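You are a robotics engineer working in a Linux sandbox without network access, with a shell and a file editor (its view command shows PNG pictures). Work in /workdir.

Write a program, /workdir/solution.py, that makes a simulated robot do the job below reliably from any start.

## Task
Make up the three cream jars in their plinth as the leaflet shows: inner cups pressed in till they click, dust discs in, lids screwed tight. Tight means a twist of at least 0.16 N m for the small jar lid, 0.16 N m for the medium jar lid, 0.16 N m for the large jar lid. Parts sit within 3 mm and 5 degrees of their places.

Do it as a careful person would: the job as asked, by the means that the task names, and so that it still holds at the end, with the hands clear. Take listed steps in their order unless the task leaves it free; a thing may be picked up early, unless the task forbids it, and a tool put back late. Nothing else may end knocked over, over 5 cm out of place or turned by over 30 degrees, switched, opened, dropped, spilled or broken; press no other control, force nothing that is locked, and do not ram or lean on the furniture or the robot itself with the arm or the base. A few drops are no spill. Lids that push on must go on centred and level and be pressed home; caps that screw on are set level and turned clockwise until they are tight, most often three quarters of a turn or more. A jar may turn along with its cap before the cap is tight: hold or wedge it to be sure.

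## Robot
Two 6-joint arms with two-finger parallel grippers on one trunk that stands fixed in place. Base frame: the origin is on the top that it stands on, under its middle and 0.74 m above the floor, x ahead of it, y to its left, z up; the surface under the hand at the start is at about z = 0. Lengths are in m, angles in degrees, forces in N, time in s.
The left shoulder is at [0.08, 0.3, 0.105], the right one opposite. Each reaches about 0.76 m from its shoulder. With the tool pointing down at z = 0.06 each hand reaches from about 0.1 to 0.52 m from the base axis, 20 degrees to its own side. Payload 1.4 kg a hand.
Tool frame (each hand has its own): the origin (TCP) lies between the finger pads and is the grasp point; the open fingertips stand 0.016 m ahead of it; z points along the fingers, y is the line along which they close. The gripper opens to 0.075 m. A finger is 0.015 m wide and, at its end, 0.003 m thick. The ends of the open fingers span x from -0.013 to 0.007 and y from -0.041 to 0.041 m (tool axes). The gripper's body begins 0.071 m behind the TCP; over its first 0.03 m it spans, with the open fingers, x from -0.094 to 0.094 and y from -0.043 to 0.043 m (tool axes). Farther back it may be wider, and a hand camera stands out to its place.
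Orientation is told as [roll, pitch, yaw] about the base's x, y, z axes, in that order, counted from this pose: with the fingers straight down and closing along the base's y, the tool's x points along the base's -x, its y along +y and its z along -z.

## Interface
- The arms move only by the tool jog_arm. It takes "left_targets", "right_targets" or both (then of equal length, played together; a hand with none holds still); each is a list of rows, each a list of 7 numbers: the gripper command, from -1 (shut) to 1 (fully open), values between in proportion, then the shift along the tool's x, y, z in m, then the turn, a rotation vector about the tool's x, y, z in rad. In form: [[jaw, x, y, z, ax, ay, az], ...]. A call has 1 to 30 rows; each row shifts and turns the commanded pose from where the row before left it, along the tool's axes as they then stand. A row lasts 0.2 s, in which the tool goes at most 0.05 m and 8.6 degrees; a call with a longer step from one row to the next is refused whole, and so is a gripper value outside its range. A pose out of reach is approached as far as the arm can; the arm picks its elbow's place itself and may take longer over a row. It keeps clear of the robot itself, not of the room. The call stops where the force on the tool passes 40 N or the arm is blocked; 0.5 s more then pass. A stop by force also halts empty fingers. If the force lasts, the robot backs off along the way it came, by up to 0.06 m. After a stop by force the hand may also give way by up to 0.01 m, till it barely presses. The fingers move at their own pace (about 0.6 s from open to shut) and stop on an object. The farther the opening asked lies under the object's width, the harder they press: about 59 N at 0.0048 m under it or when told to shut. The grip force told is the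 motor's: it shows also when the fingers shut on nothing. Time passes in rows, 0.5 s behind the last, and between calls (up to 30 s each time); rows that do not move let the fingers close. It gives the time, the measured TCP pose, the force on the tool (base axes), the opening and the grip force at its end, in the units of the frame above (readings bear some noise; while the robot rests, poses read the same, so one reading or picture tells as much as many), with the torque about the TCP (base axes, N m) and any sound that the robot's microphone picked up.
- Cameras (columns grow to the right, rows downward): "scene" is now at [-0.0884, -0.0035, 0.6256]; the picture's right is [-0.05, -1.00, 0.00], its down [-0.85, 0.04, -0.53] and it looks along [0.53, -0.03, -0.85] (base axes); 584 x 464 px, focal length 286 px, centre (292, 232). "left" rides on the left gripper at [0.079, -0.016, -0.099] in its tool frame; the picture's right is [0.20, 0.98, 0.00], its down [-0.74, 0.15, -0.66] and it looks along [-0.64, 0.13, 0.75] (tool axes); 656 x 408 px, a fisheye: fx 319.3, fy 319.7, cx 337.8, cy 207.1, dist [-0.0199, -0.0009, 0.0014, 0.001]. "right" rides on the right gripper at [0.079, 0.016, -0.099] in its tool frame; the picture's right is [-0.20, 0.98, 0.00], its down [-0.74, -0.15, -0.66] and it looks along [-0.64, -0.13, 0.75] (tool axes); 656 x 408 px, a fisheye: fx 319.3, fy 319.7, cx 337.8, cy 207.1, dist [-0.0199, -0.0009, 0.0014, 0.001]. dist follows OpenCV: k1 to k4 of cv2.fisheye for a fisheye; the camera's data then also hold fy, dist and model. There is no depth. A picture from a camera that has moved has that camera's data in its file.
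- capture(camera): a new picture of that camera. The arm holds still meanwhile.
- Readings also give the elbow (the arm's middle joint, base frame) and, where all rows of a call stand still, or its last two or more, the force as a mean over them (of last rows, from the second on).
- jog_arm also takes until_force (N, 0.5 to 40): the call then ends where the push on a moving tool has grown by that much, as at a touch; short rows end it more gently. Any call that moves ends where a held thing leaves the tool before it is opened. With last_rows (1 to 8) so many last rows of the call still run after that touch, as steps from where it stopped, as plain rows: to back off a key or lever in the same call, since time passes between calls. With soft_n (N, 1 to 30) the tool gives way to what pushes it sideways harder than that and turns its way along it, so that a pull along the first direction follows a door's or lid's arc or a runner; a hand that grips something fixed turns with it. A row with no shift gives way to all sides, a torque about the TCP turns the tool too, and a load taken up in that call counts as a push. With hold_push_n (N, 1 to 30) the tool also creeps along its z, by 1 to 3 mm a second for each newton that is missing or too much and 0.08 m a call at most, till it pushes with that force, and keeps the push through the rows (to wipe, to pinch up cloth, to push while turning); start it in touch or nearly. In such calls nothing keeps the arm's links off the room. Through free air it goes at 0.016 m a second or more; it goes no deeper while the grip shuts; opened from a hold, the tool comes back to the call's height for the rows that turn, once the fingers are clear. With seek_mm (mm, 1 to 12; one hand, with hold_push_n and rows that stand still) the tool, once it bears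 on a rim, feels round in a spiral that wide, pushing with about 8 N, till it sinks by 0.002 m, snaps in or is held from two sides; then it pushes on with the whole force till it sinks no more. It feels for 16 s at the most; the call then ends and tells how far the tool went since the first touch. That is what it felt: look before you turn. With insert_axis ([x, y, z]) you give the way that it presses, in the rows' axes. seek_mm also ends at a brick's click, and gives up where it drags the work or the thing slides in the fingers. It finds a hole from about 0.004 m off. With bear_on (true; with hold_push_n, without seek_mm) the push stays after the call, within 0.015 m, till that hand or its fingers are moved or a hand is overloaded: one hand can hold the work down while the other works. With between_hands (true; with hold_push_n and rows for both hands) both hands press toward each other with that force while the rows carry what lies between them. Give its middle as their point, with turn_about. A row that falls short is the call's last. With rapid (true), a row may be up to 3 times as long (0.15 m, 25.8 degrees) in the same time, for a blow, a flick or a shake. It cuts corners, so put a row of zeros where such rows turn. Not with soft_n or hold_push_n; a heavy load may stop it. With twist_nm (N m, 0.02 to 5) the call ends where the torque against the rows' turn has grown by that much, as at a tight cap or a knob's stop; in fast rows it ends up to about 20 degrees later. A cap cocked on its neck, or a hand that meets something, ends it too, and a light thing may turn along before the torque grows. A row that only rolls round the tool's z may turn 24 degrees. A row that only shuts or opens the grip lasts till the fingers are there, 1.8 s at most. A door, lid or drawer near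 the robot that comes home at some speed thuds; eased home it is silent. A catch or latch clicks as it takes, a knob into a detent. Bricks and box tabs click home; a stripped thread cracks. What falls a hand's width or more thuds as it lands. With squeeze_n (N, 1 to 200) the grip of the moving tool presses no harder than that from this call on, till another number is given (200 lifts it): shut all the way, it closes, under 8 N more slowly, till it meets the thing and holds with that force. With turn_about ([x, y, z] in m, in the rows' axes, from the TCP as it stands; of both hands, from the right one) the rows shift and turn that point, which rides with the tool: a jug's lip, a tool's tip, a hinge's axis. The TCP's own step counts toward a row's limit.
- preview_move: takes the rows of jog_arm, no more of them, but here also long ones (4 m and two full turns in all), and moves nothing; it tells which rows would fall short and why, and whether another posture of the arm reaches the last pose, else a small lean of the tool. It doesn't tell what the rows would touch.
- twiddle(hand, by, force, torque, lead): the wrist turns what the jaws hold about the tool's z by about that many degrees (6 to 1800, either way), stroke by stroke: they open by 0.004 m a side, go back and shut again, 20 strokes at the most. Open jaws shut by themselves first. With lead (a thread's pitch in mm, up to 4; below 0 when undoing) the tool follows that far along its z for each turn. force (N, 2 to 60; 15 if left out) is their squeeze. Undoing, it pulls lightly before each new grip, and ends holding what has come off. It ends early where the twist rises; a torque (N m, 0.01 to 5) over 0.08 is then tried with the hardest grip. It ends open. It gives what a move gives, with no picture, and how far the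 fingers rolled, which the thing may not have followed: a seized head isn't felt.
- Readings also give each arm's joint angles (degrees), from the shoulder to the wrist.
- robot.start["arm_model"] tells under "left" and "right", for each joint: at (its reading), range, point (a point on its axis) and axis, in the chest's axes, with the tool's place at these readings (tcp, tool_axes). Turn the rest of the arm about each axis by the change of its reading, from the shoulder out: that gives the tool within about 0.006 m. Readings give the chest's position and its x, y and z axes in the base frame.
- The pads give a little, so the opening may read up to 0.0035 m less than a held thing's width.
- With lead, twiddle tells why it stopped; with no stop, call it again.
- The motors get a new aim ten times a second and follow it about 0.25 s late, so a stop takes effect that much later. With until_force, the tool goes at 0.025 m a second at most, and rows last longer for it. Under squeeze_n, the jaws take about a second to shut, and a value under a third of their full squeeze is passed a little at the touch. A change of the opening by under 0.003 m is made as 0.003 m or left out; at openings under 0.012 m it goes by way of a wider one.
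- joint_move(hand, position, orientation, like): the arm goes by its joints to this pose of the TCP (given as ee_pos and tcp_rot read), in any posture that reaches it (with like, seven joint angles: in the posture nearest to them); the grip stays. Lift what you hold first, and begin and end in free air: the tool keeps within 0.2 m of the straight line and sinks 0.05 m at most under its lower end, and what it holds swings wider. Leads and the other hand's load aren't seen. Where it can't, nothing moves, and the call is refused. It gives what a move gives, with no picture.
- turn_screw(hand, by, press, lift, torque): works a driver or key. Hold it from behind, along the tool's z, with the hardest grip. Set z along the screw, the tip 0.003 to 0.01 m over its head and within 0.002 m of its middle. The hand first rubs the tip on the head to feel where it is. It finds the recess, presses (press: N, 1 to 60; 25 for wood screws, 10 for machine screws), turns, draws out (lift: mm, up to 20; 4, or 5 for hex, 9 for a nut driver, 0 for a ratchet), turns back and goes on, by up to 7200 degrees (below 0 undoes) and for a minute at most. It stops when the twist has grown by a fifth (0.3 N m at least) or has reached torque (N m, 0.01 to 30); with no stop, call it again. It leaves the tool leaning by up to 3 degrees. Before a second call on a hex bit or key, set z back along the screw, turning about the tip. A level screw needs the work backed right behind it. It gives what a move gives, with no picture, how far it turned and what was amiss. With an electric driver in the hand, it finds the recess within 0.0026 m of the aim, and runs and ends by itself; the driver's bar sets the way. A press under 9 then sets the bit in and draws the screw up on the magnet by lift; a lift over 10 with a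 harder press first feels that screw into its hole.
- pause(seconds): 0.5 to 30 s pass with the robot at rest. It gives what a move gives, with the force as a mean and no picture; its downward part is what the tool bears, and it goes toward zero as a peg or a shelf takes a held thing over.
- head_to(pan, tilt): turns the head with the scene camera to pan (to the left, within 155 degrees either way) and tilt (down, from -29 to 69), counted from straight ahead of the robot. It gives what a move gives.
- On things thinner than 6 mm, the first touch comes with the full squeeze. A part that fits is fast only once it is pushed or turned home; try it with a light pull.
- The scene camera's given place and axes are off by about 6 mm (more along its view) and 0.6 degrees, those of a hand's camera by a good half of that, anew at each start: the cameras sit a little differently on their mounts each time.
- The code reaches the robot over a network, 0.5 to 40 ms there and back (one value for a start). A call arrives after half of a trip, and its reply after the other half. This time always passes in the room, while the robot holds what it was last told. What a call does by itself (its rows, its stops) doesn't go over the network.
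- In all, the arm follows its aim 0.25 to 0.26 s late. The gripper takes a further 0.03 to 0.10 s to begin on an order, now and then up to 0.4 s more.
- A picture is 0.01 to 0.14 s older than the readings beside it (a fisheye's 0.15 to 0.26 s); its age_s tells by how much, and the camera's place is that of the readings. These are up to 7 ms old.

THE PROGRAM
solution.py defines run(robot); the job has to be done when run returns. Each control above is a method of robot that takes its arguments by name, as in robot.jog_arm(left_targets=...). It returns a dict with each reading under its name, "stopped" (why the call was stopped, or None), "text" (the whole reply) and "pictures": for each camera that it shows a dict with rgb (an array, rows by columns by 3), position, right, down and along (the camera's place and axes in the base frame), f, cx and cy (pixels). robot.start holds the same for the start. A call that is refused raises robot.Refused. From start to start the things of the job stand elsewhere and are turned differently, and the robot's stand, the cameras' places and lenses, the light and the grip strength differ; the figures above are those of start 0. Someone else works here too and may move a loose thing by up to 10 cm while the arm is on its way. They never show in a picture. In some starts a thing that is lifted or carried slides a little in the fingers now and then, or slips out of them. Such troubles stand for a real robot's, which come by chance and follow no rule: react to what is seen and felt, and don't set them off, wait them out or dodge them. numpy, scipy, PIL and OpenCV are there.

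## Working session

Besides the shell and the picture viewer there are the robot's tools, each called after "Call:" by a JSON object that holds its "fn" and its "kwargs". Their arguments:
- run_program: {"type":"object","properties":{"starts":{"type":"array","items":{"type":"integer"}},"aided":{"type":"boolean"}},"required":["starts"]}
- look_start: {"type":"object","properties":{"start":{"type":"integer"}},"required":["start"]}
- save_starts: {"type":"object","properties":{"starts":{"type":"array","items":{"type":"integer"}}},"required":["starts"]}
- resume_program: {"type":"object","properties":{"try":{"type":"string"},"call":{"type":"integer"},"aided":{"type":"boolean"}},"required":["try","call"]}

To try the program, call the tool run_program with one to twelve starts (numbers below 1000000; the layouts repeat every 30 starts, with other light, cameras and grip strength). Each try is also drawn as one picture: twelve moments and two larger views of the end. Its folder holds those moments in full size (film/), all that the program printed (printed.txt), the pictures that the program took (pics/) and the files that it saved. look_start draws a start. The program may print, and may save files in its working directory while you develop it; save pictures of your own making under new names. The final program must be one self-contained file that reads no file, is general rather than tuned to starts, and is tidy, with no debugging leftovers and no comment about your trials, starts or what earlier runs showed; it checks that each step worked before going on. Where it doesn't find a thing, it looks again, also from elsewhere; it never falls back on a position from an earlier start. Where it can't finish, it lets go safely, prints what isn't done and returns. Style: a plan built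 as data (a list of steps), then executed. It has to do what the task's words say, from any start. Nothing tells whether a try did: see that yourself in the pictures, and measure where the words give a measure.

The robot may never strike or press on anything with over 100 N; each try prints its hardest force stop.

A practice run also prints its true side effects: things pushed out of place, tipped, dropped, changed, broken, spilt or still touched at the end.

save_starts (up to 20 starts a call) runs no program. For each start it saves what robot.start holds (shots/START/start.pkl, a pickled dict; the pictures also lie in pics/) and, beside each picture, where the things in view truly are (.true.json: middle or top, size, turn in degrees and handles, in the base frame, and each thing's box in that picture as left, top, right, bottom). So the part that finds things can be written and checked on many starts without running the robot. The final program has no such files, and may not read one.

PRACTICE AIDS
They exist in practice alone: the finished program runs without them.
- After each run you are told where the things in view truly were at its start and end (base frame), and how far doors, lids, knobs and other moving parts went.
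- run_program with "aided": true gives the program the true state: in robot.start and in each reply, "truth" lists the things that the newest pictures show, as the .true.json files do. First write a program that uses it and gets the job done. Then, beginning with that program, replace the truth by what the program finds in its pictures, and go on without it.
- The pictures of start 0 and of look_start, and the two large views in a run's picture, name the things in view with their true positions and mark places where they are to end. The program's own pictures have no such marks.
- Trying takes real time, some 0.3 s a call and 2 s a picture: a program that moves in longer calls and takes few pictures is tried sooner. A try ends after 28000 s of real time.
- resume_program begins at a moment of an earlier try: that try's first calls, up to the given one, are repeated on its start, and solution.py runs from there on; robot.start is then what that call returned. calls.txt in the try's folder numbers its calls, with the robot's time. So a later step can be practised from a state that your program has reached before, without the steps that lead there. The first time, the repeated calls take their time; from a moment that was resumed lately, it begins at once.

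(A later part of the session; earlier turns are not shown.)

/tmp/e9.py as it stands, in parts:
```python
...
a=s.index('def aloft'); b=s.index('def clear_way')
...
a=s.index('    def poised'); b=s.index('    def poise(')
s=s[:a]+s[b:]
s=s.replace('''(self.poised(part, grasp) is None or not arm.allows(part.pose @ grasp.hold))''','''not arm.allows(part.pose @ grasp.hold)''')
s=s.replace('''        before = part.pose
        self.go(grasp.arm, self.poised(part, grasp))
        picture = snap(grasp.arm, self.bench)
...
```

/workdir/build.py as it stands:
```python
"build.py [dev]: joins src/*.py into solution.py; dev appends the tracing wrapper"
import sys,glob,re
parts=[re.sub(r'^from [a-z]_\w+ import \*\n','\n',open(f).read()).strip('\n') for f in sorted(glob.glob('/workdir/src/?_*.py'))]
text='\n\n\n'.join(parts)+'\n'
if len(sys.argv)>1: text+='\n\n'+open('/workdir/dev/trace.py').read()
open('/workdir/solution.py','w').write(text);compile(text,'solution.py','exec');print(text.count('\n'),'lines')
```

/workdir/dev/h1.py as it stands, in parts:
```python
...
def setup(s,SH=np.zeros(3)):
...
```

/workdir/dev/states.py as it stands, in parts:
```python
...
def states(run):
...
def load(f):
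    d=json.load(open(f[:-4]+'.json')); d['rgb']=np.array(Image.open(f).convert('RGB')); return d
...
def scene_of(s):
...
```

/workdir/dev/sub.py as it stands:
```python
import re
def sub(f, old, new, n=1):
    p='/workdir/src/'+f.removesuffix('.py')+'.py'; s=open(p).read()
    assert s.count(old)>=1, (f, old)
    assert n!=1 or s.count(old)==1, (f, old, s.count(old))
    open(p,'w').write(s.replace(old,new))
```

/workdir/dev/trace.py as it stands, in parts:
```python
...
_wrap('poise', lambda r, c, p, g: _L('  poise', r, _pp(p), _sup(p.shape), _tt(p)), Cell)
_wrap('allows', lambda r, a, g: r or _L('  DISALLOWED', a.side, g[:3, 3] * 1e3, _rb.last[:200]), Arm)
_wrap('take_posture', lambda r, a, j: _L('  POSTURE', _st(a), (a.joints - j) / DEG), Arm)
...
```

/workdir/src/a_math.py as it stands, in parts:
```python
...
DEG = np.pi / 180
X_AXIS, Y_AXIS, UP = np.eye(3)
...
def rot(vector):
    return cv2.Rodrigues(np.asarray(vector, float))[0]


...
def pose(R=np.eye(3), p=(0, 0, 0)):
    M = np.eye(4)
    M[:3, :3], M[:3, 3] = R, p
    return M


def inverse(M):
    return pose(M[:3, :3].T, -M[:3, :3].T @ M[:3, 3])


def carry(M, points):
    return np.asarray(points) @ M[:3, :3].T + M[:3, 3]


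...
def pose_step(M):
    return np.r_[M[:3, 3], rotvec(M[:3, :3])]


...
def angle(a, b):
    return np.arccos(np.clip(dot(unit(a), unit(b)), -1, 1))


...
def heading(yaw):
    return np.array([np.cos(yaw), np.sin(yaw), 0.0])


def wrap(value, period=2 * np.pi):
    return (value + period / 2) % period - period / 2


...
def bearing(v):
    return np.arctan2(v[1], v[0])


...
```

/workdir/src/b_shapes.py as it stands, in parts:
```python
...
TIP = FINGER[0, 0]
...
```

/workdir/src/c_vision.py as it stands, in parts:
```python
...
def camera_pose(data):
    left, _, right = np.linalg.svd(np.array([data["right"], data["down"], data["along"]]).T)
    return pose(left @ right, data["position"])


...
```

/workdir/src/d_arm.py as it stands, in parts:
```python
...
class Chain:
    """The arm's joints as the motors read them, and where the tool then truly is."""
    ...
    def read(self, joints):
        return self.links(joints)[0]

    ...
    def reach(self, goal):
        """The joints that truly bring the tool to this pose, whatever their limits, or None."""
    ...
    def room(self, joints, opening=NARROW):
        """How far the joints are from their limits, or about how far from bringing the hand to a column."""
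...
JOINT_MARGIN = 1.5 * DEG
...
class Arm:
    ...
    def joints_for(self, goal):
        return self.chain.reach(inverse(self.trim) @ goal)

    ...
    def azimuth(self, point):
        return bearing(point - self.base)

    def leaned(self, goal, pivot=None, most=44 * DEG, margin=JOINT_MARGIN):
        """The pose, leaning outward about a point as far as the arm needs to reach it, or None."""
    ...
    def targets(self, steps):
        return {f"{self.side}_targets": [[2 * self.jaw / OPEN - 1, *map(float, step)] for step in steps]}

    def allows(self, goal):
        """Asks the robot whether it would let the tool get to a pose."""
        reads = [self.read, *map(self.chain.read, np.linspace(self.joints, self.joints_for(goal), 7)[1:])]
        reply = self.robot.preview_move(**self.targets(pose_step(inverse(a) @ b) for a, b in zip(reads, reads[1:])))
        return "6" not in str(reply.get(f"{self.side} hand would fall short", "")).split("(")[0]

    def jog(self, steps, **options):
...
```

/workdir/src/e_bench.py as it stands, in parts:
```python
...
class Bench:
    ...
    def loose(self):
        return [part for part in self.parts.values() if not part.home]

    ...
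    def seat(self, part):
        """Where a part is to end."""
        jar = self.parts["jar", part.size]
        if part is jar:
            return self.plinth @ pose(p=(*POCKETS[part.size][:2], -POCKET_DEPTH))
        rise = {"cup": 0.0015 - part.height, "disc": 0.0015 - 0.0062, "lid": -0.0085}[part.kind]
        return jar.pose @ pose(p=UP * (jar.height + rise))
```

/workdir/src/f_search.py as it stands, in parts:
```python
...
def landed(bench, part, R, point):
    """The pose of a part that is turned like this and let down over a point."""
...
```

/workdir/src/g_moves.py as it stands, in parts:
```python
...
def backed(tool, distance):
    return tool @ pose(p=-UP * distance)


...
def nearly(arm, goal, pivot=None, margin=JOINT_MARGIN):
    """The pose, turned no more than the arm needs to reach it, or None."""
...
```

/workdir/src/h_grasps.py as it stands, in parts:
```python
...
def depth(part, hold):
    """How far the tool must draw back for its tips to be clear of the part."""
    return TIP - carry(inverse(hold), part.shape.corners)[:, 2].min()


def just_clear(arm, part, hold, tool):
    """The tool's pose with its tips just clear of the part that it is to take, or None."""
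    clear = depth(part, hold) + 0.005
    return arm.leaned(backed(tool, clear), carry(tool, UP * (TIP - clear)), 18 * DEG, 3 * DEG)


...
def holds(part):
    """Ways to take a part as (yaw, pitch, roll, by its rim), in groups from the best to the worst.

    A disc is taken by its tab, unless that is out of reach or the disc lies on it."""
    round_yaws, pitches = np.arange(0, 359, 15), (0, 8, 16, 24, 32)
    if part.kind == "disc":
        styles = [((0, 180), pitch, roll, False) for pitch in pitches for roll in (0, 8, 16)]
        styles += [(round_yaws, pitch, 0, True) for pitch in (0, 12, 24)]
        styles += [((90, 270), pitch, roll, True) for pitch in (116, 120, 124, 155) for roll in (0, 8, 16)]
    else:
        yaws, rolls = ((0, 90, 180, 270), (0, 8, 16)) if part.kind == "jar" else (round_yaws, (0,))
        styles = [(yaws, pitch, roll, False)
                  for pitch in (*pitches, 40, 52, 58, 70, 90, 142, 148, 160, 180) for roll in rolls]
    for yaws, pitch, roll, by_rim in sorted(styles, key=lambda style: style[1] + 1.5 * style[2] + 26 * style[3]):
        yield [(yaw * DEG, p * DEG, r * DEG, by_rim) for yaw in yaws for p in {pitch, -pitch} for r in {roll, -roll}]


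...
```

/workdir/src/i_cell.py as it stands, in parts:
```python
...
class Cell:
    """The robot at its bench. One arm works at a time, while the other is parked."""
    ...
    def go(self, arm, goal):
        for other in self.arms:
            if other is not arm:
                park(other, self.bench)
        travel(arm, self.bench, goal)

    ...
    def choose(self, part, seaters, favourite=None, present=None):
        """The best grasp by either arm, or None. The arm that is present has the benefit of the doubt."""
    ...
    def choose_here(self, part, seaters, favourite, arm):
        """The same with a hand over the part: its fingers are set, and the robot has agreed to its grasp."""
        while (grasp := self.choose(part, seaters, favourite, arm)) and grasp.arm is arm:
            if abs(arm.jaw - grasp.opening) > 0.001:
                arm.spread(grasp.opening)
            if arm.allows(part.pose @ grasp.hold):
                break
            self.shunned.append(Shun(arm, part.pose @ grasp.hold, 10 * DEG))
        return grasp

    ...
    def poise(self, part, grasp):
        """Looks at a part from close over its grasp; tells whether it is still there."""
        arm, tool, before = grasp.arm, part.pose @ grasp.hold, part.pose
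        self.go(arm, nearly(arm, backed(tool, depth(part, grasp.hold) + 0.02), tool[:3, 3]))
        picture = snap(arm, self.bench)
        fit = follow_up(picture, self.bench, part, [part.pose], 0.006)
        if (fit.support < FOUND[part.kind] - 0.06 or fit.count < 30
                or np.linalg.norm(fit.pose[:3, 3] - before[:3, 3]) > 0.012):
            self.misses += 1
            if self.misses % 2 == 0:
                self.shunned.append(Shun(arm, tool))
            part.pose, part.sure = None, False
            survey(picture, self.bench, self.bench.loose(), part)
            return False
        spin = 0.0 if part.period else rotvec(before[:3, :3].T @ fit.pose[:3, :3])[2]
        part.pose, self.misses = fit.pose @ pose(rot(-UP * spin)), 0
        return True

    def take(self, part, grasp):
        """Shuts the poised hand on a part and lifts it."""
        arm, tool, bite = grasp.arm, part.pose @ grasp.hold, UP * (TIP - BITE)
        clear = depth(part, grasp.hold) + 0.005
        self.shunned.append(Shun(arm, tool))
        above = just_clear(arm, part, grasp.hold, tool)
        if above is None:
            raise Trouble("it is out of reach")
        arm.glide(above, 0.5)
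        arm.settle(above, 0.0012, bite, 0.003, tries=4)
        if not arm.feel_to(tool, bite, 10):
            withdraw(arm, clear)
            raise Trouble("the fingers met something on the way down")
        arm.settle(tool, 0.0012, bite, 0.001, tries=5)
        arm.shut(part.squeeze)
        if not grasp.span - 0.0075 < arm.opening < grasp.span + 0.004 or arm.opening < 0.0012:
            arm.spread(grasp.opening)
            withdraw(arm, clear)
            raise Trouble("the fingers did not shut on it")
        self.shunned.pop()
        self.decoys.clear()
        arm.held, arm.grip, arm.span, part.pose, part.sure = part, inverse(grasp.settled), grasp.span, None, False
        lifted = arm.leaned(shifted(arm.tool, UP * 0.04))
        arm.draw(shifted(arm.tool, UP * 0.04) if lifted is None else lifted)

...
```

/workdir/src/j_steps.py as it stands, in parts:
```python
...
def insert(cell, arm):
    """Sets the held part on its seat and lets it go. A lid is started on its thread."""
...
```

```bash
cd /workdir; cat > /tmp/t.py <<'EOF'
exec(open('/workdir/dev/states.py').read())
start=pickle.load(open('/workdir/shots/0/start.pkl','rb'))
for run,ns in (('031_start60',(690,703,729,754)),('031_start61',(779,802))):
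  S=states(run)
  d='/workdir/runs/'+run
  for s in S:
    if s['n'] in ns:
        ch=Chain(start,s['side'])
        data=load(s['file']); read=camera_pose(data)@inverse(ch.told_mount)
        ch.errors*=0
        j=ch.reach(read)
        print(run,s['n'],s['opening'],j/DEG,[round(ch.room(j,o)/DEG,1) for o in (0.02,s['opening'])])
        for back in (-0.01,-0.02,-0.03,-0.04,-0.05):
            j=ch.reach(backed(read,back)); print('    ',back,[round(ch.room(j,o)/DEG,1) for o in (0.02,s['opening'])])
EOF
python3 /tmp/t.py; grep -n "reaches(\|leaned(\|\.room(" src/*.py | cut -c1-170
```

```text
031_start60 690 0.0613 [-16.3 -41.7 145.   62.8  87.5 -26.7] [np.float64(2.9), np.float64(2.9)]
     -0.01 [np.float64(3.0), np.float64(3.0)]
     -0.02 [np.float64(3.3), np.float64(3.3)]
     -0.03 [np.float64(3.9), np.float64(3.9)]
     -0.04 [np.float64(4.6), np.float64(4.6)]
     -0.05 [np.float64(5.2), np.float64(5.2)]
031_start60 703 0.0601 [ 36.  -35.8 142.7  66.9 105.8  39.5] [np.float64(5.5), np.float64(4.8)]
     -0.01 [np.float64(5.3), np.float64(5.3)]
     -0.02 [np.float64(5.3), np.float64(5.3)]
     -0.03 [np.float64(5.5), np.float64(5.5)]
     -0.04 [np.float64(6.0), np.float64(6.0)]
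     -0.05 [np.float64(6.6), np.float64(6.6)]
031_start60 729 0.0601 [-31.9 -32.6 140.7  67.5  80.4 -37.7] [np.float64(6.5), np.float64(4.9)]
     -0.01 [np.float64(6.1), np.float64(5.2)]
     -0.02 [np.float64(5.9), np.float64(5.6)]
     -0.03 [np.float64(6.0), np.float64(5.9)]
     -0.04 [np.float64(6.3), np.float64(6.2)]
     -0.05 [np.float64(6.6), np.float64(6.6)]
031_start60 754 0.0601 [-36.3 -12.2 133.9  69.5  74.6 -16.1] [np.float64(12.9), np.float64(10.4)]
     -0.01 [np.float64(11.6), np.float64(10.0)]
     -0.02 [np.float64(10.6), np.float64(9.7)]
     -0.03 [np.float64(9.8), np.float64(9.3)]
     -0.04 [np.float64(9.3), np.float64(9.0)]
     -0.05 [np.float64(9.0), np.float64(8.8)]
031_start61 779 0.0599 [ 43.5 -38.  142.4  67.  100.5  44.7] [np.float64(5.3), np.float64(4.5)]
     -0.01 [np.float64(5.1), np.float64(5.0)]
     -0.02 [np.float64(5.1), np.float64(5.1)]
     -0.03 [np.float64(5.3), np.float64(5.3)]
     -0.04 [np.float64(5.7), np.float64(5.7)]
     -0.05 [np.float64(6.2), np.float64(6.2)]
031_start61 802 0.0599 [  5.6 -39.9 144.2  61.4  91.5 -35.2] [np.float64(5.6), np.float64(5.6)]
     -0.01 [np.float64(5.7), np.float64(5.7)]
     -0.02 [np.float64(6.0), np.float64(6.0)]
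     -0.03 [np.float64(6.5), np.float64(6.5)]
     -0.04 [np.float64(6.2), np.float64(6.2)]
     -0.05 [np.float64(4.7), np.float64(4.7)]
src/d_arm.py:166:    def reaches(self, goal, margin=JOINT_MARGIN):
src/d_arm.py:167:        return self.chain.room(self.joints_for(goal)) > margin
src/d_arm.py:172:    def leaned(self, goal, pivot=None, most=44 * DEG, margin=JOINT_MARGIN):
src/d_arm.py:177:            if lean <= most and self.reaches(other, margin):
src/g_moves.py:32:        found = arm.leaned(between(goal, easy, share), pivot, margin=margin)
src/g_moves.py:58:    return all(arm.reaches(mark, 0.0) and bench.clearance(carry(mark, points)) > 0.008 for mark in marks)
src/g_moves.py:70:        lacking = [DEG - arm.chain.room(joints, arm.opening) for joints in route[:-1]]
src/g_moves.py:119:        goal = arm.leaned(backed(arm.tool, distance), carry(arm.tool, UP * (TIP - distance)))
src/g_moves.py:126:        goal = arm.leaned(over(arm.base + 0.19 * heading(out), out, 0.15))
src/g_moves.py:138:        goal = arm.leaned(over(spot, yaw, TRAVEL_HEIGHT + 0.004), np.r_[spot[:2], 0.02], 24 * DEG)
src/g_moves.py:249:        if (lens.covers(pixels, 35).all() and pixels[:, 1].mean() < 170 and arm.reaches(goal, 4 * DEG)
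src/h_grasps.py:38:    return arm.leaned(backed(tool, clear), carry(tool, UP * (TIP - clear)), 18 * DEG, 3 * DEG)
src/h_grasps.py:87:            if (arm.chain.room(joints, span + 0.012) < margin
src/h_grasps.py:88:                    or not arm.reaches(backed(tool, min(0.02, depth(part, hold))), margin / 2)
src/h_grasps.py:93:                room, spare = free_room(bench, tool, opening, [part]), arm.chain.room(joints, opening)
src/h_grasps.py:115:        if not arm.reaches(seated):
src/h_grasps.py:117:        able = arm.leaned(entering, carry(entering, grip[:3, 3]), 6 * DEG)
src/h_grasps.py:123:                          + 12 * max(0, 7 * DEG - arm.chain.room(joints)), yaw))
src/h_grasps.py:168:        spare = min(arm.chain.room(there, arm.span + 0.016) for there in (joints, arm.joints_for(tool)))
src/h_grasps.py:212:    groups = itertools.groupby(yaws, lambda yaw: arm.reaches(over(axis, yaw, height), 2 * DEG))
src/i_cell.py:195:        lifted = arm.leaned(shifted(arm.tool, UP * 0.04))
src/i_cell.py:226:        self.go(arm, arm.leaned(shifted(tool, UP * 0.02)))
src/j_steps.py:33:        if arm.leaned(goal) is not None:
src/j_steps.py:34:            cell.go(arm, arm.leaned(goal))
src/j_steps.py:54:    return arm.leaned(tool, carry(tool, arm.grip[:3, 3]))
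src/j_steps.py:175:    cell.go(arm, arm.leaned(over(jar.pose[:3, 3], yaw, cup.pose[2, 3] + cup.height + TIP + 0.02)))
src/j_steps.py:202:        if arm.chain.room(joints) < JOINT_MARGIN:
src/j_steps.py:231:    cell.go(arm, arm.leaned(over(jar.pose[:3, 3], yaw, lid.pose[2, 3] + lid.height + TIP + 0.016)))
```

```bash
cd /workdir; cat > /tmp/e.py <<'EOF'
exec(open('/workdir/dev/sub.py').read())
sub('d_arm', '''    def allows(self, goal):
        """Asks the robot whether it would let the tool get to a pose."""
        reads = [self.read, *map(self.chain.read, np.linspace(self.joints, self.joints_for(goal), 7)[1:])]
        reply = self.robot.preview_move(**self.targets(pose_step(inverse(a) @ b) for a, b in zip(reads, reads[1:])))
        return "6" not in str(reply.get(f"{self.side} hand would fall short", "")).split("(")[0]
''', '''    def allows(self, goals):
        """Asks the robot whether it would let the tool get to a few poses, one after another."""
        marks = [self.joints_for(goal) for goal in goals]
        lead = np.linspace(self.joints, marks[0], 6)[1:-1]
        reads = [self.read, *map(self.chain.read, [*lead, *marks])]
        reply = self.robot.preview_move(**self.targets(pose_step(inverse(a) @ b) for a, b in zip(reads, reads[1:])))
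        short = str(reply.get(f"{self.side} hand would fall short", "")).split("(")[0]
        return not any(int(row) > len(lead) for row in short if row.isdigit())
''')
sub('h_grasps', '''def just_clear(arm, part, hold, tool):
    """The tool's pose with its tips just clear of the part that it is to take, or None."""
    clear = depth(part, hold) + 0.005
    return arm.leaned(backed(tool, clear), carry(tool, UP * (TIP - clear)), 18 * DEG, 3 * DEG)
''', '''def just_clear(arm, part, hold, tool, margin=2 * JOINT_MARGIN):
    """The tool's pose with its tips just clear of the part that it is to take, or None."""
    clear = depth(part, hold) + 0.005
    return arm.leaned(backed(tool, clear), carry(tool, UP * (TIP - clear)), 18 * DEG, margin)


def way_down(part, grasp):
    """The tool's poses over a part: for a last look, just clear of it, and round it. None where out of reach."""
    arm, tool = grasp.arm, part.pose @ grasp.hold
    return (nearly(arm, backed(tool, depth(part, grasp.hold) + 0.02), tool[:3, 3]),
            just_clear(arm, part, grasp.hold, tool), tool)
''')
sub('i_cell', '''            if arm.allows(part.pose @ grasp.hold):
''', '''            if arm.allows([goal for goal in way_down(part, grasp) if goal is not None]):
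''')
sub('i_cell', '''        arm, tool, before = grasp.arm, part.pose @ grasp.hold, part.pose
        self.go(arm, nearly(arm, backed(tool, depth(part, grasp.hold) + 0.02), tool[:3, 3]))
''', '''        arm, before, (viewpoint, _, tool) = grasp.arm, part.pose, way_down(part, grasp)
        self.go(arm, viewpoint)
''')
sub('i_cell', 'above = just_clear(arm, part, grasp.hold, tool)', 'above = just_clear(arm, part, grasp.hold, tool, DEG)')
EOF
python3 /tmp/e.py
sed -i "s/_L('  DISALLOWED', a.side, g\[:3, 3\] \* 1e3/_L('  DISALLOWED', a.side, g[-1][:3, 3] * 1e3/" dev/trace.py
grep -h "DISALLOWED" runs/03*/log.txt | cut -c1-160 | awk '{$1=$2="";print}' | sed 's/.*fall short: //' | cut -d'(' -f1 | sort | uniq -c
cat > dev/h2.py <<'EOF'
"h2.py: where lying parts have no grasp"
import sys; a=sys.argv[:]; 
src=open('/workdir/dev/h1.py').read().split('rng=np.random')[0]; exec(src)
rng=np.random.default_rng(1); kind=a[1]
cell=setup(0); b=cell.bench
for p in b.parts.values(): p.pose=None
for k in range(3): p=b.parts['jar',k]; p.pose=b.seat(p); p.home=True
p=b.parts[kind,2]; p.home=False; res=[]
for i in range(int(a[2])):
    at=np.r_[rng.uniform(0.03,0.26),rng.uniform(-0.36,0.0),0]
    if min(np.linalg.norm(at-arm.base) for arm in cell.arms)<0.11 or np.hypot(*at[:2])<0.08: continue
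    ax=heading(rng.uniform(0,7)); p.pose=landed(b,p,rot(ax*87*DEG)@rot(UP*bearing(ax)),at); z=p.pose[:3,2]
    g=cell.choose(p,cell.arms); res.append(g is not None)
    if g is None: print(at[:2]*1e3,'r %.0f'%(np.linalg.norm(at-cell.arms[1].base)*1e3),'az %.0f'%(cell.arms[1].azimuth(at)/DEG),'axis rel %.0f'%(wrap(bearing(z)-cell.arms[1].azimuth(at))/DEG))
print(sum(res),len(res))
EOF
time python3 dev/h2.py cup 100
```

```text
      1 row 1, 2, 3, 4, 5, 6 
      6 row 2, 3, 4, 5, 6 
     10 row 5, 6 
[ 36. -89.] r 213 az 96 axis rel 29
[  65. -186.] r 114 az 88 axis rel -179
[  61. -178.] r 122 az 90 axis rel 135
[  73. -117.] r 183 az 86 axis rel 53
[  66. -176.] r 124 az 87 axis rel -120
60 65
real	0m7.586s
user	0m7.706s
sys	0m0.043s
```

```bash
cd /workdir; python3 dev/h2.py cup 400 | tail -30; sed -i 's/for pitch in (\*pitches, 40, 52, 58, 70, 90, 142, 148, 160, 180)/for pitch in (*pitches, 40, 52, 58, 70, 90, 105, 120, 142, 148, 160, 180)/' src/h_grasps.py; echo; python3 dev/h2.py cup 400 | tail -30; python3 - <<'EOF'
import pickle,sys
sys.path.insert(0,'/workdir/src')
from j_steps import *
c=Chain(pickle.load(open('/workdir/shots/0/start.pkl','rb')),'right'); print(c.limits/DEG)
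EOF
```

```text
[ 36. -89.] r 213 az 96 axis rel 29
[  65. -186.] r 114 az 88 axis rel -179
[  61. -178.] r 122 az 90 axis rel 135
[  73. -117.] r 183 az 86 axis rel 53
[  66. -176.] r 124 az 87 axis rel -120
[  93. -153.] r 151 az 78 axis rel 155
[  60. -102.] r 198 az 90 axis rel 43
[  78. -158.] r 143 az 83 axis rel 139
[  80. -181.] r 121 az 80 axis rel -131
[ 64. -50.] r 250 az 89 axis rel -6
[ 212. -245.] r 162 az 20 axis rel -174
[  63. -146.] r 154 az 89 axis rel 149
[ 190. -313.] r 131 az -6 axis rel -174
[  99. -191.] r 115 az 70 axis rel 91
[ 203. -231.] r 159 az 26 axis rel -172
[  78. -188.] r 114 az 81 axis rel -162
[ 79. -24.] r 276 az 86 axis rel 72
[ 137. -192.] r 132 az 55 axis rel 129
[  39. -187.] r 115 az 100 axis rel -116
264 283

[ 36. -89.] r 213 az 96 axis rel 29
[  65. -186.] r 114 az 88 axis rel -179
[  61. -178.] r 122 az 90 axis rel 135
[  66. -176.] r 124 az 87 axis rel -120
[  80. -181.] r 121 az 80 axis rel -131
[ 64. -50.] r 250 az 89 axis rel -6
[  99. -191.] r 115 az 70 axis rel 91
[  78. -188.] r 114 az 81 axis rel -162
275 283
[[-148.  173.]
 [ -88.  118.]
 [  30.  175.]
 [ -88.   88.]
 [   2.  178.]
 [-118.  118.]]
```

```bash
cd /workdir; cat > /tmp/t.py <<'EOF'
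exec(open('/workdir/dev/states.py').read())
class Rb: Refused=KeyError
rb=Rb(); rb.start=pickle.load(open('/workdir/shots/0/start.pkl','rb'))
for run in ('030_start19','030_start23'):
    S=states(run); done=0
    for s in S[::-1]:
        pose_,sure,home,_=s['parts']['cup',2]
        if pose_ is not None and sure and not home and s['side']!='scene':
            b,pic=scene_of(s); cell=Cell(rb); cell.bench=b; p=b.parts['cup',2]
            g=cell.choose(p,cell.arms)
            print(run,s['n'],p.middle*1e3,p.pose[:3,2],g and (g.arm.side,angle(g.hold[:3,2],-UP)/DEG), [(q.name,(q.middle*1e3)) for q in b.loose() if q.pose is not None and q is not p and np.linalg.norm(q.middle-p.middle)<.12])
            done+=1
            if done>1: break
EOF
python3 /tmp/t.py
```

```text
030_start19 977 [115.7  54.9  21.5] [-0.9 -0.4  0.1] ('left', np.float64(104.99999999996929)) []
030_start19 972 [115.1  55.4  22.9] [-0.9 -0.4  0.1] ('left', np.float64(104.99999999996929)) []
030_start23 972 [ 100.4 -189.6   20.1] [-0.8  0.6  0.1] None []
030_start23 963 [ 100.  -189.5   23.5] [-0.8  0.6  0. ] None []
```

```bash
cd /workdir; awk 'length>120{print FILENAME": "FNR}' src/*.py; (timeout 550 python3 dev/h1.py 0 5 f > /tmp/a.txt & timeout 550 python3 dev/h1.py 1 5 f > /tmp/b.txt; wait); cat /tmp/a.txt /tmp/b.txt | awk 'NF>2' | cut -c1-220; wc -l /tmp/a.txt /tmp/b.txt
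```

```text
3 5s  sdisc [155] NO GRASP t155 [ 159. -323.    8.]
 15 /tmp/a.txt
 15 /tmp/b.txt
 30 total
```

```bash
cd /workdir; for s in 60 61 62 63 64 65 66 67 68 69 70 71; do awk '/stroke/{l=$0} /DONE screw/{match(l,/M[-0-9.]+/); printf "%s ", substr(l,RSTART,RLENGTH)} END{print ""}' runs/031_start$s/log.txt; done; grep -h "heard" runs/031_*/log.txt | sed 's/.*\(heard[^]]*\).*/\1/' | sort | uniq -c; grep -A14 "STEP screw the large" runs/031_start62/log.txt | grep -v "   plinth" | cut -c1-190; grep -B9 "DONE screw the large" runs/031_start62/log.txt | grep -v "   plinth" | cut -c1-190; python3 build.py dev
```

```text
M0.06 M0.02 M0.03 
M0.03 M0.04 M0.06 
M0.03 M-0.03 M0.06 
M0.05 M0.05 M0.04 
M0.06 M0.05 M0.03 
M0.03 M0.02 M0.03 
M0.04 M0.06 M0.1 
M0.07 M0.02 M0.08 
M0.07 M0.04 M0.03 
M0.03 M0.02 M0.04 
M-0.01 M0.07 M0.02 
M0.02 M0.06 M0.07 
     36 heard: snap'
875 1070 STEP screw the large jar lid tight
878 1072   jar s0.95/16 [ 0.1 -0.   0.   0.1 -0.  -0.4]
887 1087   shut r p[345.8 -81.   87.7] ff33.0 q6 112 room 6 F[0.18, 0.64, -0.23] M0.02 w57.0
889 1097   stroke 211 False r p[344.6 -79.8  83.5] ff32.4 q6 -99 room 19 F[1.7, 0.2, 11.0] M0.04 w57.0 off [-1.3  0.3]
890 1100   eased r p[344.7 -79.8  84. ] ff32.3 q6 -99 room 19 F[-1.29, -1.05, 4.51] M0.03 w57.0
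898 1113   shut r p[345.7 -80.   85.5] ff33.1 q6 112 room 6 F[-0.39, 0.22, -0.41] M-0.03 w57.0
899 1118    ! jog_arm stopped in row 19 (right hand): the torque grew by the amount asked; the co [] {'hold_push_n': 10, 'twist_nm': 0.26}
899 1118   stroke 84 True r p[344.8 -80.3  84.5] ff33.2 q6 27 room 19 F[-0.4, 0.4, -0.7] M0.01 w57.0 off [-1.1 -0.2]
900 1121    ! jog_arm stopped in row 5 (right hand): the torque grew by the amount asked; the com [] {'hold_push_n': 10, 'twist_nm': 0.26}
900 1121   stroke 5 True r p[344.3 -80.2  84.8] ff33.7 q6 22 room 20 F[-0.9, -0.2, -0.1] M0.06 w57.0 off [-1.6 -0.1]
901 1124   eased r p[344.7 -79.8  84. ] ff33.5 q6 22 room 20 F[0.72, 0.52, 2.6] M0.04 w57.0
909 1130   seated lid [-0.3 -0.1] h0.2 t0.4 s0.77/64 
909 1130 DONE screw the large jar lid tight real 1672
890 1100   eased r p[344.7 -79.8  84. ] ff32.3 q6 -99 room 19 F[-1.29, -1.05, 4.51] M0.03 w57.0
898 1113   shut r p[345.7 -80.   85.5] ff33.1 q6 112 room 6 F[-0.39, 0.22, -0.41] M-0.03 w57.0
899 1118    ! jog_arm stopped in row 19 (right hand): the torque grew by the amount asked; the co [] {'hold_push_n': 10, 'twist_nm': 0.26}
899 1118   stroke 84 True r p[344.8 -80.3  84.5] ff33.2 q6 27 room 19 F[-0.4, 0.4, -0.7] M0.01 w57.0 off [-1.1 -0.2]
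900 1121    ! jog_arm stopped in row 5 (right hand): the torque grew by the amount asked; the com [] {'hold_push_n': 10, 'twist_nm': 0.26}
900 1121   stroke 5 True r p[344.3 -80.2  84.8] ff33.7 q6 22 room 20 F[-0.9, -0.2, -0.1] M0.06 w57.0 off [-1.6 -0.1]
901 1124   eased r p[344.7 -79.8  84. ] ff33.5 q6 22 room 20 F[0.72, 0.52, 2.6] M0.04 w57.0
909 1130   seated lid [-0.3 -0.1] h0.2 t0.4 s0.77/64 
909 1130 DONE screw the large jar lid tight real 1672
2426 lines
```

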